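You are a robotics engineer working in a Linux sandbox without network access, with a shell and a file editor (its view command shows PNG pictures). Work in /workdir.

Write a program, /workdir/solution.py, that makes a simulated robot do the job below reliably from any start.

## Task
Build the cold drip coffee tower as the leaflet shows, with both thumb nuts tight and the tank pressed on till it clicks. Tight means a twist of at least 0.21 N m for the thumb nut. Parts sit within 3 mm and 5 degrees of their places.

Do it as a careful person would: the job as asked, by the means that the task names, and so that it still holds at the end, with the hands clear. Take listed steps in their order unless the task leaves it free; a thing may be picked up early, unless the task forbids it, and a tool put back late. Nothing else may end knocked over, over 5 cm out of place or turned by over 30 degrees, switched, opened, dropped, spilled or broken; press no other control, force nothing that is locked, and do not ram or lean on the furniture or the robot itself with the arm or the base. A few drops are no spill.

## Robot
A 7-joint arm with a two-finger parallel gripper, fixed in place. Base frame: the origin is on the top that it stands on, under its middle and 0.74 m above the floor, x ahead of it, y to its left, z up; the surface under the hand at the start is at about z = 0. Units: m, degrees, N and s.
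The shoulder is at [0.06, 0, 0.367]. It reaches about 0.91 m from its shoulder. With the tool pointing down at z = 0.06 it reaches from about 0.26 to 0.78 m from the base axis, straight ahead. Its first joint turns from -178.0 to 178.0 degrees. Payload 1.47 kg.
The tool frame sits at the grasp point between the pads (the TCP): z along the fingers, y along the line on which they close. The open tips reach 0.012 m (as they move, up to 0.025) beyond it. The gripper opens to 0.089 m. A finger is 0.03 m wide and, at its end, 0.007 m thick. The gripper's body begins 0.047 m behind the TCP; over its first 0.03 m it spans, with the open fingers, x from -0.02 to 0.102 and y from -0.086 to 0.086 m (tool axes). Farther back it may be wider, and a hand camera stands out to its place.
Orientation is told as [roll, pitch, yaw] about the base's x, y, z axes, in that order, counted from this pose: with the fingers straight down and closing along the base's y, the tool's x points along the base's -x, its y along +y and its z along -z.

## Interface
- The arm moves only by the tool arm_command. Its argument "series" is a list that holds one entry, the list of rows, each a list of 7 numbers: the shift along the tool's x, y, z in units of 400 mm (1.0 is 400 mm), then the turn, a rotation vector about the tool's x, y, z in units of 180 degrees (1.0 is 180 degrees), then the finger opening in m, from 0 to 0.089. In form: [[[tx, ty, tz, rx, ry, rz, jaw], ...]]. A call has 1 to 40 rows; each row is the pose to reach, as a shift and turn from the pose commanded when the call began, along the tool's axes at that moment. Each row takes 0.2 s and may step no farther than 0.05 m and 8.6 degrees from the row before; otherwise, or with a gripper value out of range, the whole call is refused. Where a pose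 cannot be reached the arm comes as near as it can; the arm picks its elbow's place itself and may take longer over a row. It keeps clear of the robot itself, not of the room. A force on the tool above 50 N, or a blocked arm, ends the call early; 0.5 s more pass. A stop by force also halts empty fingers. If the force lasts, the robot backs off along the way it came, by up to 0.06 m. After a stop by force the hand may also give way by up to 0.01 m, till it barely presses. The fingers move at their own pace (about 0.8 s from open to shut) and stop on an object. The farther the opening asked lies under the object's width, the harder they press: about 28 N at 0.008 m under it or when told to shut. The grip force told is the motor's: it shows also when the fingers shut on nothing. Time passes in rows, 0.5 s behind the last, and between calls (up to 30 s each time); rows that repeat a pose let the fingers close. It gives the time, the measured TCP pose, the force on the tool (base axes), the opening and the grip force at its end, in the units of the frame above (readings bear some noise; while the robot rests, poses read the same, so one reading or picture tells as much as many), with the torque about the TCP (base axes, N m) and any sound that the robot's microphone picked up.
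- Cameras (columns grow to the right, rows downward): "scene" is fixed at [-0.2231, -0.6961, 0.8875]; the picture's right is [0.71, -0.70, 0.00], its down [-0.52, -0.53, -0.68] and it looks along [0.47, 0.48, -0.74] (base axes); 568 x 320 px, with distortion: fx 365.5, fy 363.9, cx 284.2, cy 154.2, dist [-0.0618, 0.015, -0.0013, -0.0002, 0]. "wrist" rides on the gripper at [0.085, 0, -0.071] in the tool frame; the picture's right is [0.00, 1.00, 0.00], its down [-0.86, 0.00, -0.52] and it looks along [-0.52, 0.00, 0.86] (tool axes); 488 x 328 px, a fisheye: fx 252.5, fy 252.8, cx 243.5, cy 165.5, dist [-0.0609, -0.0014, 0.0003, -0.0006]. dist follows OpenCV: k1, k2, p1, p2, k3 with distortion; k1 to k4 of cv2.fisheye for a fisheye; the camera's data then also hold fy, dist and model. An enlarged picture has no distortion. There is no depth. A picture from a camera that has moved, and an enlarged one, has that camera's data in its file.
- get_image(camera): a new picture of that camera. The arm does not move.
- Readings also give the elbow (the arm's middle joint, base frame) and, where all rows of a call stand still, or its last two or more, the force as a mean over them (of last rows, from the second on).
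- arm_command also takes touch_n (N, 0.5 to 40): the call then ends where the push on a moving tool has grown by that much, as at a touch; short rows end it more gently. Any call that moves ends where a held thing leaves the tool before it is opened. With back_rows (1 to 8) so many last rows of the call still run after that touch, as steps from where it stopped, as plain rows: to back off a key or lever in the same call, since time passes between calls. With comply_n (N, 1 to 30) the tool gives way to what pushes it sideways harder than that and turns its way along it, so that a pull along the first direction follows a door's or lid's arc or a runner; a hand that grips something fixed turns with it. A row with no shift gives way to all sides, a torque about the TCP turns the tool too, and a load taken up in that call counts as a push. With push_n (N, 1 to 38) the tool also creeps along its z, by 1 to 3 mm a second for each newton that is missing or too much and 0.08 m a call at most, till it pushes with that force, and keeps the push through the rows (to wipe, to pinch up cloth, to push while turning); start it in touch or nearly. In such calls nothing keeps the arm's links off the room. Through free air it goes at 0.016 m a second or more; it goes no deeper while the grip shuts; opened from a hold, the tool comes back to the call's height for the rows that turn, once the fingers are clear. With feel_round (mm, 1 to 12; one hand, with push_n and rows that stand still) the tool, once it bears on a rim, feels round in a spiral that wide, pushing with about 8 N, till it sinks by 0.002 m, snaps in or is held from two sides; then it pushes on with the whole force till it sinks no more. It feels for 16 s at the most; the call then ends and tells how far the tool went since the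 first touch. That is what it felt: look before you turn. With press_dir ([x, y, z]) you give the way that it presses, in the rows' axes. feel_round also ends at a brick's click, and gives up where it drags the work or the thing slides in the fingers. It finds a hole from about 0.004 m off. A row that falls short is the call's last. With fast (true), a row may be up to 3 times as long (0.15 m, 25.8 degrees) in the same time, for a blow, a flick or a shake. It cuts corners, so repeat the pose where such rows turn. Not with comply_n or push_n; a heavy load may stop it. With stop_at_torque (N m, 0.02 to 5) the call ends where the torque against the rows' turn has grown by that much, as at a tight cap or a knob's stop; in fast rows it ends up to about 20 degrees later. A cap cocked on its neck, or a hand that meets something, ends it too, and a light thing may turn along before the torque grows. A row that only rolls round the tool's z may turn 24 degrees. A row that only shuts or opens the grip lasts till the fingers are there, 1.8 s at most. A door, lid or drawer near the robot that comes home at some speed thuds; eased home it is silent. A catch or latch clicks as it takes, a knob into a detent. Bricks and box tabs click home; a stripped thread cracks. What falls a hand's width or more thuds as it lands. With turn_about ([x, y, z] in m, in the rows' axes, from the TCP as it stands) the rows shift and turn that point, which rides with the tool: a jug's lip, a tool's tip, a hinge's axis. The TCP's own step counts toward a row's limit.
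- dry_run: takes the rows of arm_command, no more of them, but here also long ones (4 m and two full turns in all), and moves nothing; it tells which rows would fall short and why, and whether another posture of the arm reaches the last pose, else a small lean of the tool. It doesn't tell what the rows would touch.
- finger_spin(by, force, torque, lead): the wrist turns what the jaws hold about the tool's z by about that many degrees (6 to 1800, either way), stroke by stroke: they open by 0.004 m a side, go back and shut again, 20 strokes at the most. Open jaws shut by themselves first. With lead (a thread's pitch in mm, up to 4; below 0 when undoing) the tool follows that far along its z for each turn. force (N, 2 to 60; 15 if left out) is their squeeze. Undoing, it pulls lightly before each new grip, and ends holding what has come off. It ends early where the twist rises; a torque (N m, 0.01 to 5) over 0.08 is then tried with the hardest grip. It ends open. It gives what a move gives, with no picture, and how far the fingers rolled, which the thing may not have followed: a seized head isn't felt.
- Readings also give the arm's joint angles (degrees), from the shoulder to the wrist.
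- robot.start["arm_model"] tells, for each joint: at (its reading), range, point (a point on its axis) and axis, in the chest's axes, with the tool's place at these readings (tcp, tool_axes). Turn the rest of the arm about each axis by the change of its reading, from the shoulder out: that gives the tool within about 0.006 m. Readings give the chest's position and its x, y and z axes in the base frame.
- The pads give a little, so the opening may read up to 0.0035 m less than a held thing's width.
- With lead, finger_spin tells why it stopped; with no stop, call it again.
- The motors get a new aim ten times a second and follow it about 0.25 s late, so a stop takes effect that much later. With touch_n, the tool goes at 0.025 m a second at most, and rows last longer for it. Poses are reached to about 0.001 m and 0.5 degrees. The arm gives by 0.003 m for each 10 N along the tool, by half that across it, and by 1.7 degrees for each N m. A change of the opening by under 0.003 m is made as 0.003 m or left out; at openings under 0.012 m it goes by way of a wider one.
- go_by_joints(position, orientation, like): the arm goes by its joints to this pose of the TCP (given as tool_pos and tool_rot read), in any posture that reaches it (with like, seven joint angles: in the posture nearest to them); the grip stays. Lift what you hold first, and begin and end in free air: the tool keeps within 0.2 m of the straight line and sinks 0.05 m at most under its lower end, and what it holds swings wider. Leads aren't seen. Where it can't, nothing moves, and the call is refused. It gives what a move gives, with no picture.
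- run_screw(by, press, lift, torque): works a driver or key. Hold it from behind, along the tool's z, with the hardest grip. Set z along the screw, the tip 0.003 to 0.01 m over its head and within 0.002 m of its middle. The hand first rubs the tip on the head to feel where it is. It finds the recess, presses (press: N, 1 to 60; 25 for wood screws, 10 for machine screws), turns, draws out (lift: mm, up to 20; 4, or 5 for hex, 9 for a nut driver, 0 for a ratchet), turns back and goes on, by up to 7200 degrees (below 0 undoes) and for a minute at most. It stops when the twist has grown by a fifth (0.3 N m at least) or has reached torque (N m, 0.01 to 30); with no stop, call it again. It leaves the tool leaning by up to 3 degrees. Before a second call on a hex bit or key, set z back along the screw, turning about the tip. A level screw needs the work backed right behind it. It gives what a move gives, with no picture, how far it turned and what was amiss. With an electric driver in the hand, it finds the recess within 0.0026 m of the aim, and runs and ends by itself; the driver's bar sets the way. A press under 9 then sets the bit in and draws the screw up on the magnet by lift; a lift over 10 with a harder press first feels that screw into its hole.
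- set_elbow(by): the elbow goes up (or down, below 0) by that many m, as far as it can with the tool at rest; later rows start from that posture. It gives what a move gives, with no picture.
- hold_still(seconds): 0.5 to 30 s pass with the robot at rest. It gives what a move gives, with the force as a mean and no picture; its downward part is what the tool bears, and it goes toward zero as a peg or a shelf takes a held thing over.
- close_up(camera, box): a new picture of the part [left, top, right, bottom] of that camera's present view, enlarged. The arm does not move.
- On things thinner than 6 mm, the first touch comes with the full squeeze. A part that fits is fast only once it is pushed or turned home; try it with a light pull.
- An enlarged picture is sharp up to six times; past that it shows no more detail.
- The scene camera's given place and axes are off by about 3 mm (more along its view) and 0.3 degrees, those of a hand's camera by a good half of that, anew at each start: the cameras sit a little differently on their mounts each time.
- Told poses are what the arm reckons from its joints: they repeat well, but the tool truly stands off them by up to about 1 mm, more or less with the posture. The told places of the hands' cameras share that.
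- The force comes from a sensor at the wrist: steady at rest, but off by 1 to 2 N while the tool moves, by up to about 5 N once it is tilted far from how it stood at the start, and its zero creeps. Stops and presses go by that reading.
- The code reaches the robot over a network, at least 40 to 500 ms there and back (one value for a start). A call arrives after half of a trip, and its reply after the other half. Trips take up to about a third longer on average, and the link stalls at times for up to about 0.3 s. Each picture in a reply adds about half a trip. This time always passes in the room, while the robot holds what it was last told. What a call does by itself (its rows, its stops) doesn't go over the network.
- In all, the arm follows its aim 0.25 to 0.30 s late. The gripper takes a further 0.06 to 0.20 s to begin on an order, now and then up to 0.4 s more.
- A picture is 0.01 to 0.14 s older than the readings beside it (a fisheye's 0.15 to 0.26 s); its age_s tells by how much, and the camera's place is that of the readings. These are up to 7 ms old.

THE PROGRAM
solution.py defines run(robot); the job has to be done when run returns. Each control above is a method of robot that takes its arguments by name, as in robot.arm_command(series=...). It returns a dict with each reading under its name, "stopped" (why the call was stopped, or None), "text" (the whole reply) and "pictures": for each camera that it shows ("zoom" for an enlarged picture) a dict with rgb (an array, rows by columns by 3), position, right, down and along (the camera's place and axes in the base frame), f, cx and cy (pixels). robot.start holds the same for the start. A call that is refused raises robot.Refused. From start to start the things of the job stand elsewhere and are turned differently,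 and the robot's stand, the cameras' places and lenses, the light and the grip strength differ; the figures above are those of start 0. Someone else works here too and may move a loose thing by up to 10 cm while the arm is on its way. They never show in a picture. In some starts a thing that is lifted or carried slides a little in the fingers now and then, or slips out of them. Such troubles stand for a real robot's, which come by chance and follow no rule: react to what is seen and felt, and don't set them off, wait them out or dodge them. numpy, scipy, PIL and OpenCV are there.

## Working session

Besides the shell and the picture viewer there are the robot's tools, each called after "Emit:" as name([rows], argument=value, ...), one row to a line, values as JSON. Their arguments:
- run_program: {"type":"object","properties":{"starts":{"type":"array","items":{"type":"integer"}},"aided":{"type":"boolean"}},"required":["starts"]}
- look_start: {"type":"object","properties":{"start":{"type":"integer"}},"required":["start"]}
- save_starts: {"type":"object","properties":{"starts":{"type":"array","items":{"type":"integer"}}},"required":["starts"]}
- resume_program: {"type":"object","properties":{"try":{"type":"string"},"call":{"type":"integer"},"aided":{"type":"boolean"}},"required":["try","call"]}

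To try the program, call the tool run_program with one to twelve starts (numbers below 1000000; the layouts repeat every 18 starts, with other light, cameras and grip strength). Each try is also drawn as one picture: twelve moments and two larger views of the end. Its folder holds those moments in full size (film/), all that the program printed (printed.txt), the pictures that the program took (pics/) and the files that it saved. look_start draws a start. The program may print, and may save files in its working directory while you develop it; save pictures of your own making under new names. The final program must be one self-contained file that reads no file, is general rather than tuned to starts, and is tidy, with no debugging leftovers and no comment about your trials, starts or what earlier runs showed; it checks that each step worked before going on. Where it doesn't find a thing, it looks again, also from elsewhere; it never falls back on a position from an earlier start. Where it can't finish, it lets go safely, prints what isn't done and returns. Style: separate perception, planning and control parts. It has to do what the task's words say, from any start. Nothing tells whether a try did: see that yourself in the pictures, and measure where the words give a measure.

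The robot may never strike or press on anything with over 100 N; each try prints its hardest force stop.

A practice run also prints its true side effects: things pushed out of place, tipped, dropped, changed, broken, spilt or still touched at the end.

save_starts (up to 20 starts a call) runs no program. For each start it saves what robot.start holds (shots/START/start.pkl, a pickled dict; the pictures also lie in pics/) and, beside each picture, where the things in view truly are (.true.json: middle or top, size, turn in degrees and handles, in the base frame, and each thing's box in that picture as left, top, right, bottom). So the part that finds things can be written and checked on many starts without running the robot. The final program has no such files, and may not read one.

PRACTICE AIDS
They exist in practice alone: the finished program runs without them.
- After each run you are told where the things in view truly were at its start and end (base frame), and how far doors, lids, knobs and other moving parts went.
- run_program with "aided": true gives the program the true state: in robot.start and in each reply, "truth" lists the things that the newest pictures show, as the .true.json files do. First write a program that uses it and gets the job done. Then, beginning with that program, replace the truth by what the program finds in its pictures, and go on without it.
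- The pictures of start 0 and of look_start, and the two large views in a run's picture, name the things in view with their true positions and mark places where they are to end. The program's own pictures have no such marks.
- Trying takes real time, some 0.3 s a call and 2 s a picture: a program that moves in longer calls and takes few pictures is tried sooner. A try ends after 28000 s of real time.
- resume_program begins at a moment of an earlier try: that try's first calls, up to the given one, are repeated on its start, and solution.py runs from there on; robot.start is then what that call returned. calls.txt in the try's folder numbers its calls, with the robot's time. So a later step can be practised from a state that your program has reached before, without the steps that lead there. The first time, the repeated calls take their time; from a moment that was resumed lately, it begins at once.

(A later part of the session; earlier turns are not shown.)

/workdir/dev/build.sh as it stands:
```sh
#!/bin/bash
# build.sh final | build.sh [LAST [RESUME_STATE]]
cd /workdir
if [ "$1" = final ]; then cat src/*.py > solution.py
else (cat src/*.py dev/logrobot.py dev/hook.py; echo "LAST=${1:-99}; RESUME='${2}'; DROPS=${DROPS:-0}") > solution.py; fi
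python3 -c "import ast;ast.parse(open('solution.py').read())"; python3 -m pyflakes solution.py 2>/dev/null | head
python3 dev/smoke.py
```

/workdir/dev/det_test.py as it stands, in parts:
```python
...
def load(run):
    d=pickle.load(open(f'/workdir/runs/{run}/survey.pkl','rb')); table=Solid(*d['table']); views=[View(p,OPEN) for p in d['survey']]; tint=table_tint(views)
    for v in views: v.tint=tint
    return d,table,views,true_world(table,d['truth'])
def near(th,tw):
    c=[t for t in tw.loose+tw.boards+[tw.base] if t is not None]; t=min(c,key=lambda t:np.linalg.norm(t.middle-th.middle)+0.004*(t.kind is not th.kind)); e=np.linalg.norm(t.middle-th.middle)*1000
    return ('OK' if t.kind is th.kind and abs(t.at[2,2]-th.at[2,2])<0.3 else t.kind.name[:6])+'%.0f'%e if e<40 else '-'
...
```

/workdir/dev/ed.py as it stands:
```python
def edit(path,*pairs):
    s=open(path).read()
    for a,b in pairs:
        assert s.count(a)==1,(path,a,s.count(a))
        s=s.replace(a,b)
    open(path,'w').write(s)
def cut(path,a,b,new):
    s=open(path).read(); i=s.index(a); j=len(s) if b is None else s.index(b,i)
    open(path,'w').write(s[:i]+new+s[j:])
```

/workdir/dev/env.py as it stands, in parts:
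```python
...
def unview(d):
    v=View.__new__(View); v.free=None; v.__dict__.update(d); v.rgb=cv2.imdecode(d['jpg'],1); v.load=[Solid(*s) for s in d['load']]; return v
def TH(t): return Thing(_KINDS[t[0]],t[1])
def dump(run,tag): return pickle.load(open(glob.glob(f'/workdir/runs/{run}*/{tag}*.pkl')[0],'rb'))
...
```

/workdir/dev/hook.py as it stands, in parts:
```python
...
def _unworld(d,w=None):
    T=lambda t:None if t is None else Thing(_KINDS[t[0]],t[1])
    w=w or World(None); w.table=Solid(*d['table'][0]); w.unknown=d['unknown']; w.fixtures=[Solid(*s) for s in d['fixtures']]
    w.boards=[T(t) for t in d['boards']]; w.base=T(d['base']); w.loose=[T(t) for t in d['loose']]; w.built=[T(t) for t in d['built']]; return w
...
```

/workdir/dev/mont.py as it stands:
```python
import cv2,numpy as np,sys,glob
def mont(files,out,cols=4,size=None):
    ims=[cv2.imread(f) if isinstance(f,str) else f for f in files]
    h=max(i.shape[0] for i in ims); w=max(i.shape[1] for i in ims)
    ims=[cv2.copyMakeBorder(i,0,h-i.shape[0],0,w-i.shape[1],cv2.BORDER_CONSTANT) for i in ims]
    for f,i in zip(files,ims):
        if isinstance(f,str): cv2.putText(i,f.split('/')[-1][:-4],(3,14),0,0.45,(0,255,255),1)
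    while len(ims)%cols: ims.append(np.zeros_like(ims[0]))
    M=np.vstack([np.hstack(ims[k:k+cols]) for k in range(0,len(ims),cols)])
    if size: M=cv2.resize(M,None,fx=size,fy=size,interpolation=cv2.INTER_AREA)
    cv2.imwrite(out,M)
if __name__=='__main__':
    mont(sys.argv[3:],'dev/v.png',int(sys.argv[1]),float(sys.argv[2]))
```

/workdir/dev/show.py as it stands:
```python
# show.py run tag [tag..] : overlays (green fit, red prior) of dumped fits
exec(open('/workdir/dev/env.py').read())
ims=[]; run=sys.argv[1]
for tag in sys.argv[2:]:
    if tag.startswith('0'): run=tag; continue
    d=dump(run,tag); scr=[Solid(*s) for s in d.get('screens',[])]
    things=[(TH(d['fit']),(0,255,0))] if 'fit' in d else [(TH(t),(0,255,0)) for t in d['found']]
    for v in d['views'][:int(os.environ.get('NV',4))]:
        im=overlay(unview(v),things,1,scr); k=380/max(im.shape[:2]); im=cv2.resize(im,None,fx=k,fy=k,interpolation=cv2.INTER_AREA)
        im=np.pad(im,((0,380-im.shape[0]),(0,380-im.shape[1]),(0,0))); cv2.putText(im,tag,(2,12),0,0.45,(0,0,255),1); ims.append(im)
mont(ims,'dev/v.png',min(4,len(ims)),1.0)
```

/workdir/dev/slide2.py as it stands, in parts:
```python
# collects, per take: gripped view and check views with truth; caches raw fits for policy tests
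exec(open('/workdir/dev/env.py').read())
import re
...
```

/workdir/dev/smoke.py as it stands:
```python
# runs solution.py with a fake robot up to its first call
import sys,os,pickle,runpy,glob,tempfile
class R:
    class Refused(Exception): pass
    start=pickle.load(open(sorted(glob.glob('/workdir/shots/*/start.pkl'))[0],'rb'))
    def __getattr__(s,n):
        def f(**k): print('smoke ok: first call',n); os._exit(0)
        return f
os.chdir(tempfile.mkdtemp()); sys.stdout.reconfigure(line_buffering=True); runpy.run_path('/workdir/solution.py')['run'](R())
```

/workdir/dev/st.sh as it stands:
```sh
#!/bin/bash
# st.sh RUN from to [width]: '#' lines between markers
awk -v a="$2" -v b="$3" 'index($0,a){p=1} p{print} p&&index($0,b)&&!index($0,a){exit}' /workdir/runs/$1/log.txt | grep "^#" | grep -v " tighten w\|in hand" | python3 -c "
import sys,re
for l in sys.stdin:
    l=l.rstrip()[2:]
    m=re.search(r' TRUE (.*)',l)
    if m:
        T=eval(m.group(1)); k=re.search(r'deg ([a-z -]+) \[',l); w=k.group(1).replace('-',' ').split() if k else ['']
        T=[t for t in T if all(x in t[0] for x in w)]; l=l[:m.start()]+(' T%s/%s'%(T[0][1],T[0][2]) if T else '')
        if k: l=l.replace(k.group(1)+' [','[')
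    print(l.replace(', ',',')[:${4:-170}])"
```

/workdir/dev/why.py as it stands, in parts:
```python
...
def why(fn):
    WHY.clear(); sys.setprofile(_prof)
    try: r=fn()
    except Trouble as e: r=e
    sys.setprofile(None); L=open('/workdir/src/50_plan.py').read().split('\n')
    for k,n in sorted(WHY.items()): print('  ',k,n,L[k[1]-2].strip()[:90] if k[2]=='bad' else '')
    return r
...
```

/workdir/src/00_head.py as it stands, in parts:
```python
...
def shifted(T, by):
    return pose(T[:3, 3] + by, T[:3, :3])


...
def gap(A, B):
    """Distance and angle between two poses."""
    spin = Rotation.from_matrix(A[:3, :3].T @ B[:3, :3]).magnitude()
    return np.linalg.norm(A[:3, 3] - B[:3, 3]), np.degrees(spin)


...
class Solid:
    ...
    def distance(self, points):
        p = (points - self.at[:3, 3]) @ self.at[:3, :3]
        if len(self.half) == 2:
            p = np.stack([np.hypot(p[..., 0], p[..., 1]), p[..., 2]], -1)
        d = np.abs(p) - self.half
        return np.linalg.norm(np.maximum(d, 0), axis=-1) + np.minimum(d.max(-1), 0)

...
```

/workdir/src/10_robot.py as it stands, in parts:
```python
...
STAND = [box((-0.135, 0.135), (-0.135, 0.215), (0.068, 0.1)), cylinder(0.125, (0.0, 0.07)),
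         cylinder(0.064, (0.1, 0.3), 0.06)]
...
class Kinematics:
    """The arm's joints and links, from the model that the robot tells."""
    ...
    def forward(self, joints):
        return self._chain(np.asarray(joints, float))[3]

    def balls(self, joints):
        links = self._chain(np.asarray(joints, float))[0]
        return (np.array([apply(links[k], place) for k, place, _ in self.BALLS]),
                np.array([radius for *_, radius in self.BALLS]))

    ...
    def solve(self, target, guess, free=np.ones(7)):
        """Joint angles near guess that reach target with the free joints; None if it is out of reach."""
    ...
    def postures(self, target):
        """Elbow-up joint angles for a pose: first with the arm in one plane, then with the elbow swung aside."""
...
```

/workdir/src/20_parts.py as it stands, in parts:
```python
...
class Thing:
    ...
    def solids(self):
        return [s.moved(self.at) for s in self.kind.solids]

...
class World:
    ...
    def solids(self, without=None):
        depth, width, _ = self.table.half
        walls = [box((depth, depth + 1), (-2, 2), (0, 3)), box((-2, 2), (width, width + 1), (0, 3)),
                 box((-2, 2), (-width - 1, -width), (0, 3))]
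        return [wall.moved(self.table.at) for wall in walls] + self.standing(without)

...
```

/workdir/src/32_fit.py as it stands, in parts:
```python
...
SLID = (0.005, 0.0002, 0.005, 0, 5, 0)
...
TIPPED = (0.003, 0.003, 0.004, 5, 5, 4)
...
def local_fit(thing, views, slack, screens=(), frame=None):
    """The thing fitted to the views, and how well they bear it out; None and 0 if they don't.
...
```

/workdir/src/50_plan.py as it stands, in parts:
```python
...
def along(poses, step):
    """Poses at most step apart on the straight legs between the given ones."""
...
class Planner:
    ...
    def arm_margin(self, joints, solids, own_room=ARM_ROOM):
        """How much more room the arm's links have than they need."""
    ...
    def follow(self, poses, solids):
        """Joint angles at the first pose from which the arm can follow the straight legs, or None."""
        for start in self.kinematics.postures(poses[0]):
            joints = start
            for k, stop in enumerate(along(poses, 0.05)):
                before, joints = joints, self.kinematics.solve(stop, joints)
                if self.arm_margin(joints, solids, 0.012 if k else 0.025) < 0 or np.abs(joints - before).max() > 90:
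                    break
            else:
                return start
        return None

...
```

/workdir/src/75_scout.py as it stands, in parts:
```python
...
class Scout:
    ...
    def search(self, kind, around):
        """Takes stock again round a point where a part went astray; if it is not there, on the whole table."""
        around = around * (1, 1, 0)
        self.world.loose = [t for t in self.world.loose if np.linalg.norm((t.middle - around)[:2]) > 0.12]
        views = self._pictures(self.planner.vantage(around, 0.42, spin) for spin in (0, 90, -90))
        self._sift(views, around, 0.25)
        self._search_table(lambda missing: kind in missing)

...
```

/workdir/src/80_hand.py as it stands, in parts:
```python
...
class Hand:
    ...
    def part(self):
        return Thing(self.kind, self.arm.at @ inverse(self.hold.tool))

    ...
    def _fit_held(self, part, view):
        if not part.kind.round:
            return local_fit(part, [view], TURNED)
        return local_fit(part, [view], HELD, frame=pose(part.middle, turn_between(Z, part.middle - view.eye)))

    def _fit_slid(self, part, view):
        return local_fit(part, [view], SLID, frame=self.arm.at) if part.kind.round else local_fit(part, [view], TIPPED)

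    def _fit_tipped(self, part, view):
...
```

```bash
cd /workdir; export OMP_NUM_THREADS=1 OPENBLAS_NUM_THREADS=1; grep "^780\|^782" runs/026_start139/log.txt | cut -c1-520; cat > /tmp/t11.py <<'E'
exec(open('/workdir/dev/env.py').read())
d=pickle.load(open('runs/026_start139/state12.pkl','rb')); w=_unworld(d['world']); K=Kinematics(d['start']); p=Planner(K,w)
print(K.range)
q0=np.array([-34.3,-6.5,-30.2,165.7,-21.2,5.1,14.9]); q1=np.array([-78.4,26.6,27,158.9,35.8,-22.8,-31.8])
tower=[s for t in [w.base]+w.built for s in t.solids]
def rep(q):
    c,r=K.balls(q)
    out=[]
    for name,ss in (('tower',tower),('stand',STAND)):
        dd=np.min([s.distance(c)-r for s in ss],axis=0); dd[:(10 if name=='stand' else 0)]=9; out.append('%s %.0f@%d'%(name,1000*dd.min(),dd.argmin()))
    folded=np.linalg.norm(c[:2,None]-c[10:],axis=2)-r[:2,None]-r[10:]+0.018
    print(np.round(q),out,'fold %.0f'%(1000*folded.min()),'margin %.0f'%(1000*p.arm_margin(q,w.solids(),0.012)))
T=K.forward(q0); q=q0
for k in range(7):
    q=K.solve(shifted(T,-Z*0.02*k),q); rep(q)
print()
for s in np.linspace(0,1,6): rep(K.solve(shifted(T,-Z*0.1*s),q0+s*(q1-q0)))
rep(q1); rep(np.array([-68.8,23.8,14.9,159.7,21.1,-20.9,-17.8]))
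print([np.round(q) for q in K.postures(T)])
E
python3 /tmp/t11.py
```

```text
780 [3469] arm_command {'series': '3 rows->[-28.1, -0.2, 104.3, 0.0, 0.0, 0.0, 18.0]', 'touch_n': 4} 1293.2 [0.24, -0.303, 0.0489] [0.4, 15.5, 120.9] [0.2, -0.8, -0.4] [0.12, 0.04, -0.01] 0.0292 26.7 [-78.4, 26.6, 27.0, 158.9, 35.8, -22.8, -31.8] the wrist leant on something, up to 47 N | hardest press of base, trunk or arm so far: 39 N | stops so far: 1 | stopped in row 3: the arm was blocked; the commanded pose is now the measured one
782 [3473] arm_command {'series': '3 rows->[22.5, -1.0, -97.9, 0.3, -0.4, -0.1, 48.0]'} 1295.7 [0.2464, -0.3115, 0.0554] [0.5, 16.7, 121.0] [0.5, -0.4, -0.1] [0.08, 0.09, -0.02] 0.0485 0.0 [-68.8, 23.8, 14.9, 159.7, 21.1, -20.9, -17.8] the wrist leant on something, up to 51 N | hardest press of base, trunk or arm so far: 48 N | stops so far: 2 | stopped in row 1: the arm was blocked (hand on something outside); the commanded pose is now the measured one
[[-171.   171. ]
 [-112.   114. ]
 [-171.   171. ]
 [  38.   179.5]
 [-115.   115. ]
 [ -35.   174. ]
 [-160.   160. ]]
[-34.  -6. -30. 166. -21.   5.  15.] ['tower 90@16', 'stand 108@16'] fold 146 margin 38
[-28.  -0. -32. 166.  -6.  -1.   4.] ['tower 66@16', 'stand 104@16'] fold 147 margin 38
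[-60.   5.   4. 165.  11.  -6.  -8.] ['tower 42@16', 'stand 99@15'] fold 104 margin 20
[-63.  11.   7. 165.  10. -11.  -8.] ['tower 24@16', 'stand 96@15'] fold 102 margin 2
[-64.  17.   7. 163.  10. -16.  -8.] ['tower 8@16', 'stand 96@15'] fold 104 margin -14
[-64.  23.   7. 162.   9. -21.  -8.] ['tower -5@16', 'stand 96@15'] fold 108 margin -27
[-64.  29.   7. 160.   9. -25.  -8.] ['tower -12@16', 'stand 96@15'] fold 113 margin -34

[-34.  -6. -30. 166. -21.   5.  15.] ['tower 90@16', 'stand 108@16'] fold 146 margin 38
[-42.  -0. -18. 166.  -4.  -1.   3.] ['tower 65@16', 'stand 105@16'] fold 131 margin 38
[-58.   5.  -1. 166.   1.  -6.  -1.] ['tower 46@16', 'stand 100@15'] fold 110 margin 24
[-64.  12.   8. 165.  12. -11. -10.] ['tower 24@16', 'stand 96@15'] fold 100 margin 2
[-71.  18.  18. 163.  24. -17. -20.] ['tower 3@16', 'stand 85@14'] fold 89 margin -19
[-79.  26.  28. 160.  35. -23. -32.] ['tower -13@16', 'stand 76@14'] fold 80 margin -35
[-78.  27.  27. 159.  36. -23. -32.] ['tower -13@16', 'stand 80@14'] fold 84 margin -35
[-69.  24.  15. 160.  21. -21. -18.] ['tower -9@16', 'stand 96@14'] fold 102 margin -31
[array([-59.,  -6.,   0., 166.,  -1.,   4.,   0.]), array([-71.,  -6.,  14., 166.,   9.,   5.,  -7.]), array([-48.,  -6., -14., 166., -10.,   5.,   7.]), array([-83.,  -6.,  28., 166.,  19.,   5., -14.]), array([-36.,  -6., -28., 166., -20.,   5.,  14.]), array([-94.,  -7.,  43., 165.,  29.,   6., -21.]), array([-24.,  -7., -43., 165., -30.,   6.,  21.]), array([-106.,   -8.,   56.,  164.,   39.,    7.,  -28.]), array([-12.,  -8., -57., 164., -39.,   7.,  28.]), array([-117.,  -11.,   69.,  163.,   49.,    9.,  -36.]), array([ -1., -11., -69., 163., -50.,   9.,  36.]), array([-126.,  -16.,   80.,  161.,   61.,   14.,  -45.]), array([  8., -16., -80., 161.,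 -62.,  14.,  45.]), array([-131.,  -25.,   85.,  159.,   73.,   22.,  -52.]), array([ 13., -26., -85., 159., -73.,  22.,  52.])]
```

```bash
cd /workdir; export OMP_NUM_THREADS=1 OPENBLAS_NUM_THREADS=1; cat > /tmp/t12.py <<'E'
exec(open('/workdir/dev/env.py').read())
import re
res=[]
for run in sorted(glob.glob('runs/026_*')):
    d=pickle.load(open(run+'/end.pkl','rb')); K=Kinematics(d['start']); prev=None
    for l in open(run+'/log.txt'):
        m=re.findall(r'\[((?:-?[0-9.]+, ){6}-?[0-9.]+)\]',l)
        if l.startswith('#') or not m: continue
        mm=re.search(r' [0-9.]+ -?[0-9.]+ \[((?:-?[0-9.]+, ){6}-?[0-9.]+)\]',l)
        if not mm: continue
        q=np.array(eval(mm.group(1)))
        if 'arm_command' in l and prev is not None:
            A,B=K.forward(prev),K.forward(q)
            if gap(A,B)[0]>0.03:
                dev=[]
                for step in (0.05,0.02):
                    p=prev
                    for T in along([A,B],step):
                        p=K.solve(T,p)
                        if p is None: break
                    dev.append(999 if p is None else 1000*np.linalg.norm(K.balls(p)[0]-K.balls(q)[0],axis=1).max())
                res.append((dev[1],dev[0],run[-3:],l.split()[0],np.round(prev),np.round(q),None if p is None else np.round(p)))
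        prev=q
a=np.array([r[:2] for r in res]); print(len(a),np.percentile(a,[50,90,99,100],axis=0))
for r in sorted(res,key=lambda r:-r[0])[:14]: print('%.0f %.0f'%r[:2],*r[2:])
E
python3 /tmp/t12.py
```

```text
1451 [[ 0.7638  0.8079]
 [ 3.0538  3.3766]
 [ 9.9008 14.1443]
 [54.4848 80.8927]]
54 81 139 780 [-34.  -6. -30. 166. -21.   5.  15.] [-78.  27.  27. 159.  36. -23. -32.] [-59.  24.   0. 161.   2. -21.  -1.]
54 53 136 5 [-81.  -2.  63. 121. -15. 108. -49.] [-92. -36.  26. 140.   3. 128.  51.] [-106.  -41.   37.  140.    3.  129.   41.]
33 31 143 248 [ 37. -93. -52. 150. -58. 112. -64.] [  19. -100.  -44.  158.  -50.  116.  -74.] [  23. -104.  -44.  157.  -51.  120.  -71.]
31 34 143 261 [ 22. -98. -58. 161. -63. 108. -72.] [ 12. -96. -79. 168. -81.  99. -77.] [  13. -102.  -79.  168.  -82.  104.  -76.]
21 56 139 784 [-69.  24.  15. 160.  21. -21. -18.] [-34.  -6. -30. 166. -21.   5.  15.] [-45.  -6. -17. 166. -12.   5.   8.]
14 19 137 217 [  86.  -31.  -65.  161.  -44.   42. -137.] [ 136.  -14. -120.  161.  -46.   17. -136.] [ 141.  -12. -123.  162.  -41.   15. -140.]
14 20 137 227 [ 133.  -16. -117.  161.  -50.   18. -134.] [  84.  -30.  -64.  162.  -42.   41. -138.] [  81.  -28.  -61.  162.  -39.   39. -141.]
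13 7 141 219 [ -8.  -6. -19. 176. -12.  10.  54.] [ -6. -52. -13. 157. -11.  74.  58.] [ -9. -51. -11. 157.  -9.  74.  56.]
12 14 140 316 [ 32. -89. -41. 151. -45. 111.  22.] [ 20. -97. -66. 167. -68. 102.  18.] [ 21. -99. -66. 167. -69. 104.  19.]
12 12 139 177 [-14.  -7.  -7. 154.  -1.  33.  -4.] [-20.   9.  -0. 155.   0.  16.  -6.] [-14.   9.  -6. 155.   4.  16.  -9.]
11 17 140 252 [ 130.  -12. -113.  165.  -47.   15. -133.] [  82.  -34.  -61.  165.  -46.   44. -134.] [  80.  -33.  -59.  165.  -43.   42. -135.]
11 1 137 728 [  19.  -19. -139.  156.  -51.   16.   37.] [-48. -16. -66. 159. -30.  31.  21.] [-51. -15. -63. 159. -26.  30.  19.]
11 12 143 586 [-72.   4.  22. 146.  -3.  30.  27.] [-62.  20.  10. 145. -12.  15.  34.] [-68.  20.  14. 145. -18.  16.  38.]
10 10 142 526 [ 66.   0.   7. 148.   0.  32.   7.] [ 73.  12.   1. 154.  -0.  14.   7.] [ 67.  12.   5. 154.  -5.  14.  10.]
```

```bash
cd /workdir; export OMP_NUM_THREADS=1 OPENBLAS_NUM_THREADS=1; python3 - <<'E'
import sys; sys.path.insert(0,'dev')
from ed import edit
edit('src/50_plan.py',("enumerate(along(poses, 0.05)):","enumerate(along(poses, 0.02)):"),("np.abs(joints - before).max() > 90:","np.abs(joints - before).max() > 25:"),
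('''"""Joint angles at the first pose from which the arm can follow the straight legs, or None."""''','''"""Joint angles at the first pose from which the arm can follow the straight legs without swinging round, or None."""'''))
E
cat dev/plan_test.py; (python3 dev/plan_test.py $(seq 0 8) > /tmp/pt_a.txt 2>&1 &) ; (python3 dev/plan_test.py $(seq 9 17) > /tmp/pt_b.txt 2>&1 &); sleep 1
```

```text
exec(open('/workdir/dev/env.py').read())
import json,time,re
def world_of(i):
    s=start(i); P=s['pictures']; table=find_table([View(P['scene']),View(P['wrist'],OPEN)]); seen={}
    for cam in ['scene','wrist']:
        for th in json.load(open(f'shots/{i}/pics/000_{cam}.true.json'))['things']: seen[(th['name'],tuple(th['centre']))]=th
    for f in sorted(glob.glob('runs/*/survey.pkl')):
        if int(f.split('start')[1].split('/')[0])%18==i:
            for th in pickle.load(open(f,'rb'))['truth']:
                if th['name'] in ('leaflet','parts board') or not any(k[0]==th['name'] and np.linalg.norm(np.subtract(k[1],th['centre']))<0.01 for k in seen): seen[(th['name'],tuple(th['centre']))]=th
    w=true_world(table,seen.values()); w.unknown=0.09; return s,w
def play(name,s,w):
    pl=Planner(Kinematics(s),w); q=np.array(s['joint angles']); out=[]; t0=time.time()
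    for step in STEPS[len(w.built):]:
        kind=step.kind; seat=step.seat(w.mate(step))
        try:
            for n in range(4):
                c=[t for t in w.loose if t.kind is kind]
                if not c: break
                m=pl.move(c,seat); th=m.thing; k=_hs(m)
                r1=pl.route(q,m.pick.joints,hand_points(m.pick.jaw)[::3]); w.loose.remove(th)
                place=pl.place(th,seat,m.hold.shut,TOWER_TOP) if m.spot is None else pl.place(th,m.spot,m.hold.shut,SPOT_TOP)
                r2=pl.route(m.pick.joints,place.joints,load_points(th.kind,m.hold.shut)); q=place.joints
                out.append('%s%s h%s %.0f/%.0f'%(th.kind.name[:7],'' if m.spot is None else '*',k,m.pick.room*1000,place.room*1000))
                if m.spot is None: break
                w.loose.append(Thing(th.kind,m.spot))
        except Trouble as e: out.append('!!! %s: %s'%(kind.name,e))
        w.built.append(Thing(kind,seat))
    print(name,'%.0fs'%(time.time()-t0),' | '.join(x for x in out if os.environ.get('ALL') or '*' in x or '!!!' in x or not ' h0' in x or re.search(r' h\d+ [0-5]/|/[0-4]$',x)),flush=True)
def one(a):
    if a.isdigit(): play(a,*world_of(int(a)))
    else: d=pickle.load(open(a,'rb')); play(a,d['start'],_unworld(d['world']))
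if __name__=='__main__':
    from multiprocessing import Pool
    with Pool(2) as p: p.map(one,sys.argv[1:],1)
```

```bash
cd /workdir; for r in 132 136 137 138; do echo "--- $r"; n=$(grep -n "RECOVER.*\(slid\|not on its seat\)" runs/026_start$r/log.txt | head -1 | cut -d: -f1); head -$((n+14)) runs/026_start$r/log.txt | tail -75 | grep "^#" | tail -16 | sed -E "s/ TRUE.*', \[/ T[/; s/, /,/g" | cut -c3-170; done
```

```text
--- 132
=== STEP 7 short sleeve call 451
move 0.3s short sleeve [518.4,-4.4,37.5] t0.0 y0.0 hold 0 room 37.8 spot None
d131 _sight w1.37 ev0.99 len0.27 d [-0.0,0.3,0.4] 0.0deg short sleeve [518.4,-4.2,37.9] t0.0 y-180.0  T[0.518,-0.004,0.038],0)]
d132 _sight w1.37 ev0.98 len0.27 d [-0.9,0.5,-1.8] 0.0deg short sleeve [517.5,-3.9,35.7] t0.0 y-180.0  T[0.518,-0.004,0.038],0)]
d133 _gripped w1.33 ev0.99 len0.19 d [0.8,0.5,-0.0] 0.0deg short sleeve [518.3,-4.3,37.5] t0.0 y-180.0  T[0.518,-0.004,0.038],0)]
d134 _fit_slid w1.33 ev0.99 len0.20 d [-0.9,-0.0,-1.4] 0.5deg short sleeve [517.4,-4.3,36.1] t0.5 y-180.0  T[0.518,-0.004,0.038],0)]
d135 _fit_held w1.06 ev0.69 len0.17 d [-0.6,-0.5,0.4] 0.0deg short sleeve [517.5,-4.3,156.9] t0.0 y180.0  T[0.517,-0.004,0.151],1)]
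d136 _fit_slid w1.33 ev0.94 len0.18 d [-0.9,-0.5,-6.2] 0.1deg short sleeve [517.1,-4.2,150.3] t0.1 y180.0  T[0.517,-0.004,0.151],1)]
d137 _fit_held w1.07 ev0.69 len0.17 d [0.1,-0.5,-0.1] 0.0deg short sleeve [517.3,-4.3,155.0] t0.5 y180.0  T[0.517,-0.004,0.151],1)]
in hand [-1.1,-0.2,83.5] [0.006,0.003,-1.0]
RECOVER Trouble the short sleeve has slid in the fingers
d138 _fit_held w1.34 ev0.89 len0.18 d [-0.1,-0.2,-0.0] 0.0deg short sleeve [560.5,59.0,157.5] t0.2 y156.9  T[0.561,0.059,0.158],1)]
d139 _fit_slid w1.36 ev0.91 len0.18 d [-0.2,-0.1,-0.3] 0.1deg short sleeve [560.3,59.1,157.2] t0.2 y156.9  T[0.561,0.059,0.158],1)]
d140 _fit_held w1.08 ev0.68 len0.17 d [-0.4,-0.5,0.1] 0.0deg short sleeve [560.3,59.1,162.4] t0.6 y156.9  T[0.561,0.059,0.158],1)]
in hand [-1.1,-0.2,83.5] [0.006,0.003,-1.0]
move 0.3s short sleeve [560.0,60.0,37.5] t0.0 y156.8 hold 0 room 24.6 spot None
--- 136
d114 _fit_slid w1.36 ev0.94 len0.18 d [-0.3,-0.6,-1.1] 0.3deg short sleeve [354.6,547.7,46.4] t0.3 y-120.0  T[0.355,0.548,0.048],0)]
d115 _fit_held REJECT ev0.65 len0.17 d [0.0,0.0,0.0] 0.0deg short sleeve [354.3,548.1,166.9] t0.0 y-120.0 
d116 _fit_slid w1.02 ev0.69 len0.17 d [-0.1,-0.5,-2.6] 0.2deg short sleeve [354.3,547.6,164.3] t0.2 y-120.0  T[0.354,0.547,0.146],0)]
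d117 _fit_held REJECT ev0.65 len0.17 d [0.0,0.0,0.0] 0.0deg short sleeve [354.0,547.5,165.8] t0.3 y-120.0  T[0.354,0.547,0.146],0)]
in hand [-0.2,-0.1,79.2] [-0.004,0.001,-1.0]
d118 _sight_seat w1.25 ev0.80 len1.39 d [0.6,-0.8,-0.6] 0.1deg base [242.6,222.1,120.9] t0.0 y102.2  T[0.242,0.223,0.132],0)]
d119 _sight_seat w1.40 ev0.91 len0.17 d [-0.2,1.0,0.6] 0.0deg rods [242.5,223.1,122.1] t0.0 y102.2  T[0.243,0.223,0.142],0)]
d120 _sight_seat w1.43 ev0.94 len0.10 d [0.0,-0.0,-0.2] 0.0deg rod [227.7,291.5,121.9] t0.0 y102.2 
d121 _fit_held REJECT ev0.61 len0.17 d [0.0,0.0,0.0] 0.0deg short sleeve [201.6,320.8,310.4] t0.3 y-137.9  T[0.201,0.32,0.293],0)]
d122 _fit_slid w1.05 ev0.67 len0.18 d [0.1,-0.1,-5.4] 1.5deg short sleeve [201.7,320.8,305.0] t1.6 y-137.9  T[0.201,0.32,0.293],0)]
d123 _fit_held REJECT ev0.59 len0.17 d [0.0,0.0,0.0] 0.0deg short sleeve [201.3,320.9,311.9] t0.3 y-137.9  T[0.201,0.32,0.293],0)]
in hand [0.8,0.0,84.5] [-0.029,0.001,-1.0]
RECOVER Trouble the short sleeve has slid in the fingers
!! travel Trouble the arm was stopped: the held thing left the tool; the commanded pose is now the measured one
!! _recover Trouble the arm was stopped: the held thing left the tool; the commanded pose is now the measured one
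RECOVER Trouble the arm was stopped: the held thing left the tool; the commanded pose is now the measured one
--- 137
d135 _fit_slid w1.30 ev0.94 len0.75 d [-0.5,0.6,0.2] 3.6deg small-hole shelf [166.7,-200.0,278.2] t0.3 y134.5  T[0.167,-0.201,0.278],0)]
d136 _fit_held w1.28 ev0.93 len0.75 d [-0.7,0.8,0.0] 3.6deg small-hole shelf [166.5,-199.8,278.0] t0.0 y134.5  T[0.167,-0.201,0.278],0)]
in hand [-0.7,-0.4,22.2] [0.003,0.0,-1.0]
thread False -14.0 [-4.1  1.1  1.8] [0.09 0.08 0.12]
insert False [-0.0,-0.3,17.0]
d137 _sight_seat w1.23 ev0.78 len0.54 d [0.0,0.2,0.1] 0.0deg base [141.3,-229.3,121.7] t0.0 y137.2  T[0.14,-0.231,0.132],0)]
d138 _sight_seat w1.29 ev0.85 len0.08 d [-0.0,0.0,0.6] 0.0deg rods [141.3,-229.3,122.2] t0.0 y137.2  T[0.14,-0.231,0.142],0)]
d139 _fit_held REJECT ev0.46 len0.75 d [0.0,0.0,0.0] 0.0deg small-hole shelf [165.8,-199.9,277.7] t0.1 y134.7  T[0.166,-0.201,0.278],7)]
d140 _fit_slid w1.24 ev0.94 len0.69 d [-0.0,0.1,-0.0] 7.0deg small-hole shelf [165.8,-199.8,277.6] t7.0 y134.8  T[0.166,-0.201,0.278],7)]
d141 _fit_held REJECT ev0.30 len0.72 d [0.0,0.0,0.0] 0.0deg small-hole shelf [166.6,-200.7,277.7] t0.2 y138.3  T[0.166,-0.201,0.278],7)]
in hand [-1.3,-0.5,22.2] [0.125,-0.002,-0.992]
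RECOVER Trouble the small-hole shelf has slid in the fingers
d142 _fit_held w1.37 ev0.93 len0.69 d [0.2,-0.3,0.0] 0.0deg small-hole shelf [279.9,299.4,124.7] t0.4 y143.8  T[0.281,0.301,0.126],1)]
d143 _fit_slid w1.36 ev0.92 len0.67 d [0.3,-0.4,0.0] 0.8deg small-hole shelf [280.0,299.3,124.7] t1.0 y143.7  T[0.281,0.301,0.126],1)]
d144 _fit_held REJECT ev0.29 len0.72 d [0.0,0.0,0.0] 0.0deg small-hole shelf [280.7,298.9,124.9] t7.2 y147.3  T[0.281,0.301,0.126],1)]
in hand [-1.3,-0.5,22.2] [0.125,-0.002,-0.992]
--- 138
d125 _fit_slid w1.23 ev0.93 len0.20 d [-0.6,0.3,-0.9] 0.3deg short sleeve [446.4,-253.4,36.6] t0.3 y150.0  T[0.446,-0.254,0.038],0)]
d126 _fit_held w1.10 ev0.78 len0.20 d [-0.3,-0.2,0.1] 0.0deg short sleeve [446.8,-254.3,157.6] t0.0 y150.0  T[0.447,-0.254,0.157],0)]
d127 _fit_slid w1.24 ev0.92 len0.20 d [-0.4,0.6,-1.0] 0.0deg short sleeve [446.7,-253.5,156.5] t0.0 y150.0  T[0.447,-0.254,0.157],0)]
d128 _fit_held w1.19 ev0.87 len0.20 d [0.3,0.3,-0.1] 0.0deg short sleeve [446.8,-253.5,156.4] t0.3 y150.0  T[0.447,-0.254,0.157],0)]
in hand [1.2,0.2,77.5] [-0.006,0.002,-1.0]
d129 _sight_seat w1.27 ev0.82 len1.43 d [0.6,0.5,-0.9] 0.1deg base [314.0,-185.1,120.3] t0.0 y88.5  T[0.315,-0.186,0.132],0)]
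d130 _sight_seat w1.36 ev0.89 len0.16 d [0.7,-0.6,0.8] 0.0deg rods [314.8,-185.7,122.1] t0.0 y88.5  T[0.314,-0.185,0.142],0)]
d131 _sight_seat w1.42 ev0.94 len0.10 d [-0.1,0.1,-0.1] 0.0deg rod [312.8,-255.6,122.0] t0.0 y88.5 
d132 _fit_held w1.16 ev0.85 len0.19 d [0.3,-0.2,-0.2] 0.0deg short sleeve [346.9,-236.7,310.6] t0.2 y118.7  T[0.346,-0.236,0.311],0)]
d133 _fit_slid w1.20 ev0.89 len0.20 d [0.0,0.3,-0.6] 0.2deg short sleeve [346.6,-236.3,310.3] t0.5 y118.7  T[0.346,-0.236,0.311],0)]
d134 _fit_held w1.21 ev0.90 len0.20 d [0.2,0.0,-0.1] 0.0deg short sleeve [346.5,-236.0,309.9] t0.1 y118.7  T[0.346,-0.236,0.311],0)]
in hand [1.2,0.2,77.5] [-0.006,0.002,-1.0]
insert True [0.3,-0.1,-1.2]
d135 sits_right w1.02 ev0.87 len0.22 d [-0.1,1.1,-3.1] 0.0deg short sleeve [312.7,-254.4,171.9] t0.0 y88.5  T[0.313,-0.255,0.174],0)]
RECOVER Astray the short sleeve is not on its seat
guess 0.5s 1 False base [314.8,-185.2,121.4] t0.0 y88.3 
```

```bash
cd /workdir; export OMP_NUM_THREADS=1 OPENBLAS_NUM_THREADS=1; cat > /tmp/t13.py <<'E'
exec(open('/workdir/dev/env.py').read())
for run,tag in (('026_start136','d116'),('026_start136','d122'),('026_start132','d136'),('026_start138','d127'),('026_start138','d133')):
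    d=dump(run,tag); v=unview(d['views'][0]); part=TH(d['thing'] if 'thing' in d else d['prior']); T=v.tool
    for down in (0,0.012,0.024):
        s,w=local_fit(Thing(part.kind,shifted(part.at,T[:3,2]*down)),[v],SLID,frame=T)
        print(run,tag,down,s and np.round(1000*(s.middle-part.middle),1),round(w,2))
E
python3 - <<'E'
exec(open('/workdir/dev/env.py').read()); print(dump('026_start136','d116').keys())
E
python3 /tmp/t13.py; python3 dev/show.py 026_start136 d114 d116 d122
```

```text
dict_keys(['thing', 'fit', 'views', 'slack', 'frame', 'screens', 'tool'])
026_start136 d116 0 [-0.2 -0.8 -3.1] 1.01
026_start136 d116 0.012 [ -0.5  -1.3 -22. ] 1.35
026_start136 d116 0.024 [ -0.5  -1.3 -22. ] 1.35
026_start136 d122 0 [ 0.1 -0.  -5.2] 1.04
026_start136 d122 0.012 [  0.2  -0.1 -18. ] 1.42
026_start136 d122 0.024 [  0.1  -0.1 -18.1] 1.42
026_start132 d136 0 [-0.9 -0.5 -6.2] 1.33
026_start132 d136 0.012 [-1.1 -0.5 -6.4] 1.33
026_start132 d136 0.024 [ -2.2  -0.3 -18.5] 1.13
026_start138 d127 0 [-0.4  0.6 -1. ] 1.24
026_start138 d127 0.012 [-1.8  1.1 -2.4] 1.19
026_start138 d127 0.024 None 0.0
026_start138 d133 0 [ 0.   0.3 -0.6] 1.2
026_start138 d133 0.012 [-1.5  2.3 -3. ] 1.13
026_start138 d133 0.024 None 0.0
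```

View /workdir/dev/v.png

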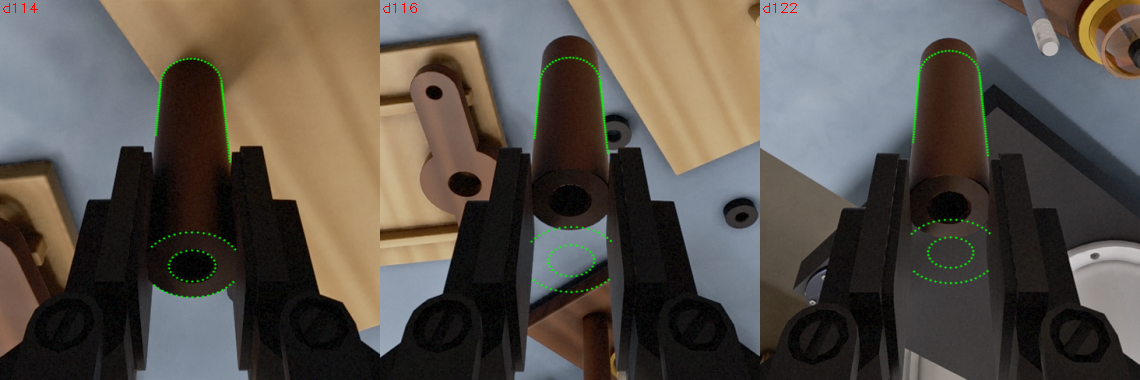

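```bash
cd /workdir; export OMP_NUM_THREADS=1 OPENBLAS_NUM_THREADS=1; python3 - <<'E'
import sys; sys.path.insert(0,'dev')
from ed import edit
edit('src/80_hand.py',("""        return local_fit(part, [view], SLID, frame=self.arm.at) if part.kind.round else local_fit(part, [view], TIPPED)
""","""        if not part.kind.round:
            return local_fit(part, [view], TIPPED)
        seeds = [Thing(part.kind, shifted(part.at, -Z * sunk)) for sunk in (0, 0.013)]
        return max((local_fit(seed, [view], SLID, frame=self.arm.at) for seed in seeds), key=lambda found: found[1])
"""))
E
cat > /tmp/t14.py <<'E'
# false positives of the second seed over all logged slid fits
exec(open('/workdir/dev/env.py').read())
import re
for run in sorted(glob.glob('runs/026_*'))[int(sys.argv[1])::2]:
    for l in open(run+'/log.txt'):
        m=re.match(r'# (d\d+) _fit_slid w([0-9.]+)',l)
        if not m or 'shelf' in l: continue
        d=dump(run[5:],m.group(1)); v=unview(d['views'][0]); part=TH(d['thing']); T=v.tool
        s,w=local_fit(Thing(part.kind,shifted(part.at,-Z*0.013)),[v],SLID,frame=T)
        if s and w>float(m.group(2))-0.03 and gap(s.at,TH(d['fit']).at)[0]>0.003: print(run,m.group(1),part.kind.name,m.group(2),round(w,2),np.round(1000*(s.middle-part.middle),1),flush=True)
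E
sleep 420; cat /tmp/pt_a.txt /tmp/pt_b.txt | cut -c1-330
```

```text
0 91s wide-ho* hF16/15 10/60 | thumb n* hF30/15 7/47 | tank* hF56/30 35/60
1 146s wide-ho* hF16/8 9/60 | grounds h1 16/16 | thumb n* hF30/58 12/60 | tank* hF56/47 60/60 | lid h1 60/60
3 100s wide-ho* hF16/30 6/60 | tank* hF56/33 14/60
2 155s carafe* h3 7/26 | grounds h1 11/13 | short s* hF21/45 44/60 | tank* hF56/21 30/25
5 72s wide-ho* hF16/15 11/60 | tank* hF56/47 43/60
4 99s long sl h0 5/7 | wide-ho* hF16/15 10/60 | collar h1 13/8 | drip va h1 60/27 | lid h3 3/60
6 134s wide-ho* hF16/8 10/60 | stem fi h1 35/23 | collar h1 28/8
10 91s thumb n* hF30/30 60/60 | lid h1 60/60
9 161s short s h1 35/7 | collar h1 27/8 | thumb n* hF30/30 3/60 | tank* hF56/47 60/28
12 83s wide-ho* hF16/15 11/60 | collar h1 3/8 | tank* hF56/47 60/60 | lid h1 60/60
11 155s !!! carafe: the hand cannot get at the carafe | grounds h1 25/16
14 155s collar h3 15/8 | thumb n* hF30/15 26/60 | tank* hF56/47 60/60
13 158s wide-ho* hF16/22 9/60 | thumb n* hF30/15 18/60 | tank* hF56/30 60/60
```

```bash
cd /workdir; export OMP_NUM_THREADS=1 OPENBLAS_NUM_THREADS=1; grep -l "hardest press" runs/02*/log.txt; cat runs/026_*/log.txt | grep -v "^#" | grep -o "heard[^|]*" | sed -E 's/[0-9.]+/N/g' | sort | uniq -c; cat runs/026_*/log.txt | grep -v "^#" | sed -E 's/.*\] ?//' | sed -E 's/-?[0-9.]+/N/g' | cut -c1-150 | sort | uniq -c | sort -rn | head -30; sleep 200; cat /tmp/pt_a.txt /tmp/pt_b.txt | cut -c1-330 | grep "^7\|^8\|^1[5-7]"
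```

```text
runs/026_start139/log.txt
      8 heard: snap
      1 heard: snap 
      2 heard: thud 
   8070 
   3265 } 
    364 get_image {'camera': 'wrist'} 
    289 | fingers rolled: N | strokes: N
    258 stopped in row N: the force on the tool changed by as much as was asked; the commanded pose now lies on the row's line, as far along as the tool got
    111 hardest press of base, trunk or arm so far: N N | stops so far: N
     87 | hardest press of base, trunk or arm so far: N N | stops so far: N
     19 | fingers rolled: N | strokes: N | stopped: the twist at the wrist rose to the torque asked for
     16 | hardest press of base, trunk or arm so far: N N | stops so far: N | fingers rolled: N | strokes: N
     11 hardest press of base, trunk or arm so far: N N | stops so far: N | stopped in row N: the force on the tool changed by as much as was asked; the comma
      8 | heard: snap
      2 } REFUSED it found no way there; nothing moved
      2 out of reach, approached as far as the arm can: row N (row N: the arm would meet the robot's body; short by N m and N degrees)
      1 | the wrist leant on something, up to N N | hardest press of base, trunk or arm so far: N N | stops so far: N
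      1 | heard: snap | hardest press of base, trunk or arm so far: N N | stops so far: N
      1 | hardest press of base, trunk or arm so far: N N | stops so far: N | fingers rolled: N | strokes: N | stopped: the twist at the wrist rose to the tor
      1 the wrist leant on something, up to N N | hardest press of base, trunk or arm so far: N N | stops so far: N | stopped in row N: the arm was blocked; t
      1 the wrist leant on something, up to N N | hardest press of base, trunk or arm so far: N N | stops so far: N | stopped in row N: the arm was blocked (h
      1 the wrist leant on something, up to N N | hardest press of base, trunk or arm so far: N N | stops so far: N
      1 stopped in row N: the held thing left the tool; the commanded pose is now the measured one
      1 heard: thud | stopped: the held thing left the tool; the commanded pose is now the measured one
      1 heard: thud | stopped in row N: the held thing left the tool; the commanded pose is now the measured one
7 191s carafe h6 29/9 | grounds h1 60/8 | stem fi h1 60/7 | short s h1 60/7 | collar h3 45/7 | tank* hF56/47 11/58
8 116s wide-ho* hF16/8 36/60 | thumb n* hF30/15 31/56 | tank* hF56/47 32/60
16 161s carafe* h1 21/60 | short s* hF21/45 40/54 | collar h3 46/7 | thumb n* hF30/30 60/60 | thumb n* hF30/15 60/58 | drip va h1 15/27
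15 176s carafe* h1 9/60 | wide-ho* hF16/8 10/60 | short s h1 7/7 | collar* hF24/58 7/22
17 114s carafe* hF56/45 9/40 | carafe h5 36/9 | grounds h1 43/16 | stem fi h1 12/16 | thumb n* hF30/15 7/60 | tank* hF56/47 60/60
```

```bash
cd /workdir; export OMP_NUM_THREADS=1 OPENBLAS_NUM_THREADS=1; grep -B3 -A3 "would meet the robot" runs/026_*/log.txt | grep -v "close_up\|hold_still" | cut -c1-330 | head -14; (python3 /tmp/t14.py 0 > /tmp/a.txt &) ; timeout 560 python3 /tmp/t14.py 1; sleep 5; cat /tmp/a.txt
```

```text
runs/026_start136/log.txt-8 [33] get_image {'camera': 'wrist'} 
runs/026_start136/log.txt-9 [37] go_by_joints {'position': [-0.047, -0.195, 0.37], 'orientation': [16.504, -2.061, 8.79], 'like': [-115.382, -38.035, 2.929, 141.464, -5.191, 91.623, 58.151]} 26.2 [-0.0475, -0.1947, 0.3699] [16.5, -2.0, 8.7] [-0.4, -0.2, 0.5] [0.0, -0.06, -0.02] 0.0889 0.2 [-113.5, -38.0, 1.5, 141.4, -5.9, 91.8, 
runs/026_start136/log.txt-10 go_by_joints {'position': [0.146, -0.028, 0.353], 'orientation': [49.901, -31.97, 32.767], 'like': [-95.54, -38.923, 26.978, 151.089, 17.864, 122.644, 50.41]} REFUSED it found no way there; nothing moved
runs/026_start136/log.txt:11 [40] arm_command {'series': '8 rows->[-216.2, 123.2, 62.4, -39.3, -12.2, -36.3, 89.0]'} 28.0 [0.0456, -0.1145, 0.361] [33.7, -14.4, 22.3] [-0.8, -0.1, 0.0] [0.01, -0.07, -0.07] 0.0889 0.0 [-102.8, -41.3, 8.6, 146.5, -0.2, 110.3, 55.1] out of reach, approached as far as the arm can: row 4 (row 4: the 
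runs/026_start136/log.txt:12 [41] arm_command {'series': '5 rows->[-120.0, 13.3, 56.3, -20.2, -6.7, -19.0, 89.0]'} 29.0 [0.0455, -0.1137, 0.3614] [33.6, -14.6, 22.1] [-0.7, -0.1, 0.0] [0.01, -0.06, -0.07] 0.0889 0.1 [-102.8, -41.4, 8.4, 146.6, -0.2, 110.4, 55.1] out of reach, approached as far as the arm can: row 1 (row 1: the a
runs/026_start136/log.txt-13 [43] go_by_joints {'position': [0.21, -0.279, 0.352], 'orientation': [6.327, -8.387, 90.348], 'like': [-65.417, -22.061, 4.2, 132.969, -0.103, 79.388, 27.561]} 30.8 [0.2107, -0.279, 0.3523] [6.4, -8.2, 90.5] [-0.4, 0.4, -0.2] [-0.06, -0.05, 0.0] 0.0889 0.1 [-64.8, -22.1, 3.8, 132.9, -0.4, 79.4, 27.8]
runs/026_start136/log.txt-14 [44] go_by_joints {'position': [0.516, -0.243, 0.359], 'orientation': [-0.0, 15.0, 151.957], 'like': [-28.034, -2.722, 0.0, 119.337, -0.006, 48.375, 0.022]} 32.5 [0.5164, -0.2427, 0.3595] [0.1, 14.7, 152.1] [0.1, 0.2, 0.1] [-0.02, 0.0, 0.0] 0.0889 0.1 [-28.2, -2.5, 0.2, 119.0, 0.0, 48.8, 0.0] 
runs/026_start135 d089 stem filter 1.35 1.32 [-0.   4.4 -4.8]
runs/026_start137 d093 stem filter 1.28 1.29 [-1.2  3.7 -4.4]
runs/026_start139 d112 stem filter 1.30 1.31 [-3.5  3.3 -5.4]
runs/026_start141 d175 collar 1.29 1.28 [-5.6 -0.6 -3.9]
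runs/026_start141 d277 lid 1.28 1.28 [-0.4  1.8 -2.8]
runs/026_start141 d279 lid 1.31 1.28 [-0.5  1.9 -2.9]
runs/026_start143 d033 long sleeve 1.25 1.24 [-4.2  0.3 -5.4]
runs/026_start143 d035 long sleeve 1.19 1.19 [-5.2  0.4 -6.4]
runs/026_start143 d041 long sleeve 1.22 1.28 [-1.8  3.5 -5.7]
runs/026_start143 d093 stem filter 1.33 1.35 [-0.1  4.1 -3.1]
runs/026_start143 d267 lid 1.26 1.29 [ 0.1  1.5 -2.4]
runs/026_start132 d296 lid 1.31 1.3 [-0.4  1.7 -2.8]
runs/026_start132 d298 lid 1.30 1.31 [-0.4  1.7 -2.8]
runs/026_start132 d302 lid 1.22 1.23 [-0.9  1.6 -2.8]
runs/026_start136 d049 carafe 0.59 1.04 [ -1.8  -1.  -18.7]
runs/026_start136 d054 carafe 0.60 0.66 [  0.3   0.2 -12.8]
runs/026_start136 d087 stem filter 1.30 1.35 [-5.3 -0.1 -5.8]
runs/026_start136 d093 stem filter 1.28 1.26 [-1.1 -3.8 -4.3]
runs/026_start136 d116 short sleeve 1.02 1.35 [ -0.5  -1.2 -21.9]
runs/026_start136 d122 short sleeve 1.05 1.42 [  0.2  -0.1 -18. ]
runs/026_start138 d114 stem filter 1.34 1.31 [-2.7  4.9 -6.2]
runs/026_start138 d293 lid 1.12 1.11 [ 4.9  1.3 -3.9]
runs/026_start140 d041 long sleeve 1.17 1.24 [-2.5  2.8 -6. ]
runs/026_start140 d098 stem filter 1.28 1.25 [-2.   4.9 -6.2]
runs/026_start142 d104 stem filter 1.30 1.29 [-2.8  4.4 -5.5]
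runs/026_start142 d110 stem filter 1.23 1.24 [-1.6 -0.9 -4.9]
runs/026_start142 d306 lid 1.16 1.16 [-1.2  0.8 -2.2]
runs/026_start142 d312 lid 1.22 1.2 [-1.4 -1.  -2.5]
```

```bash
cd /workdir; export OMP_NUM_THREADS=1 OPENBLAS_NUM_THREADS=1; python3 - <<'E'
import sys; sys.path.insert(0,'dev')
from ed import edit
edit('src/80_hand.py',("""        seeds = [Thing(part.kind, shifted(part.at, -Z * sunk)) for sunk in (0, 0.013)]
        return max((local_fit(seed, [view], SLID, frame=self.arm.at) for seed in seeds), key=lambda found: found[1])
""","""        near, sunk = (local_fit(Thing(part.kind, shifted(part.at, -Z * by)), [view], SLID, frame=self.arm.at) for by in (0, 0.013))
        return sunk if sunk[1] > near[1] + 0.1 else near
"""))
E
dev/st.sh 026_start136 "=== STEP 2" "=== STEP 3" 170; python3 dev/show.py 026_start136 d047 d049 d054
```

```text
=== STEP 2 carafe call 177
move 1.0s carafe [379.2,16.4,37.5] t0.0 y0.0 hold 0 room 21.5 spot None
d044 _sight w1.01 ev0.76 len0.65 d [0.3,0.2,-0.2] 0.0deg [379.5,16.6,37.2] t0.0 y-150.0  T[0.379,0.017,0.037]/0
d045 _sight w1.05 ev0.80 len0.65 d [0.1,0.2,-0.7] 0.0deg [379.3,16.6,36.7] t0.0 y-150.0  T[0.379,0.017,0.037]/0
d046 _gripped w1.14 ev0.84 len0.61 d [0.3,0.1,-0.0] 0.0deg [379.3,17.2,37.4] t0.0 y-150.0  T[0.379,0.017,0.037]/0
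d047 _fit_slid w1.16 ev0.86 len0.61 d [-0.4,-0.1,-0.5] 0.2deg [378.9,17.1,37.0] t0.2 y-150.0  T[0.379,0.017,0.037]/0
d048 _fit_held REJECT ev0.38 len0.57 d [0.0,0.0,0.0] 0.0deg [379.8,17.1,157.0] t0.0 y-150.0  T[0.378,0.016,0.138]/0
d049 _fit_slid w0.59 ev0.46 len0.51 d [-1.2,-0.6,3.4] 0.2deg carafe [378.6,16.4,160.4] t0.2 y-150.0
d050 _fit_held REJECT ev0.41 len0.57 d [0.0,0.0,0.0] 0.0deg [379.4,17.0,156.5] t0.2 y-150.0  T[0.378,0.016,0.138]/0
d051 _sight_seat w1.25 ev0.82 len1.56 d [0.5,-0.5,-0.3] 0.3deg [243.0,222.5,121.1] t0.0 y102.1  T[0.242,0.223,0.122]/0
d052 _sight_seat w1.43 ev0.94 len0.14 d [-0.6,0.6,0.1] 0.0deg [242.4,223.1,121.5] t0.0 y102.1 
d053 _fit_held REJECT ev0.42 len0.49 d [0.0,0.0,0.0] 0.0deg carafe [204.6,235.6,310.5] t0.3 y-107.6
d054 _fit_slid w0.60 ev0.45 len0.54 d [0.3,0.2,-3.0] 0.7deg carafe [204.9,235.8,307.5] t0.5 y-107.6
d055 _fit_held REJECT ev0.41 len0.56 d [0.0,0.0,0.0] 0.0deg carafe [204.9,236.6,306.6] t0.4 y-107.6
insert True [0.2,0.3,23.4]
d056 sits_right w0.76 ev0.75 len0.65 d [0.6,-0.3,-0.5] 0.7deg [243.0,222.8,59.0] t0.7 y102.1  T[0.242,0.223,0.059]/0
d057 sits_right w0.77 ev0.76 len0.65 d [0.7,-1.0,-1.3] 0.2deg [243.1,222.1,58.2] t0.2 y102.1  T[0.242,0.223,0.059]/0
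=== STEP 3 wide-hole shelf call 216
```

View /workdir/dev/v.png

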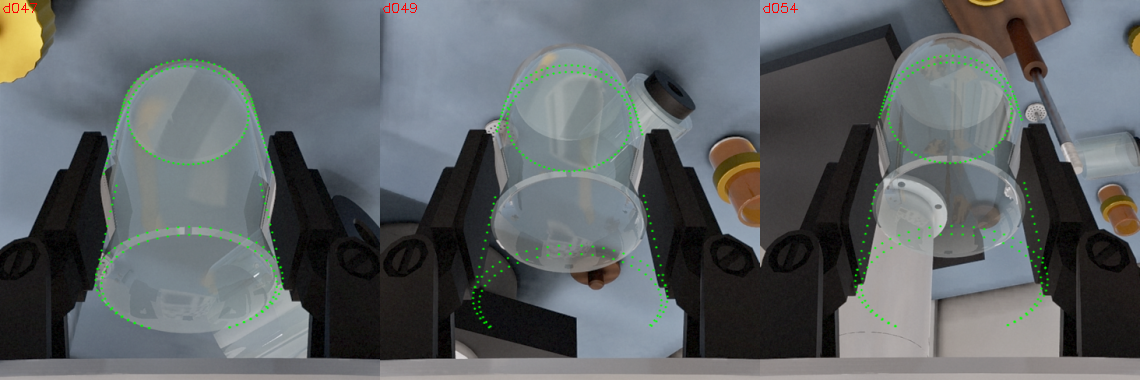

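```bash
cd /workdir; dev/build.sh
```

```text
smoke ok: first call arm_command
```

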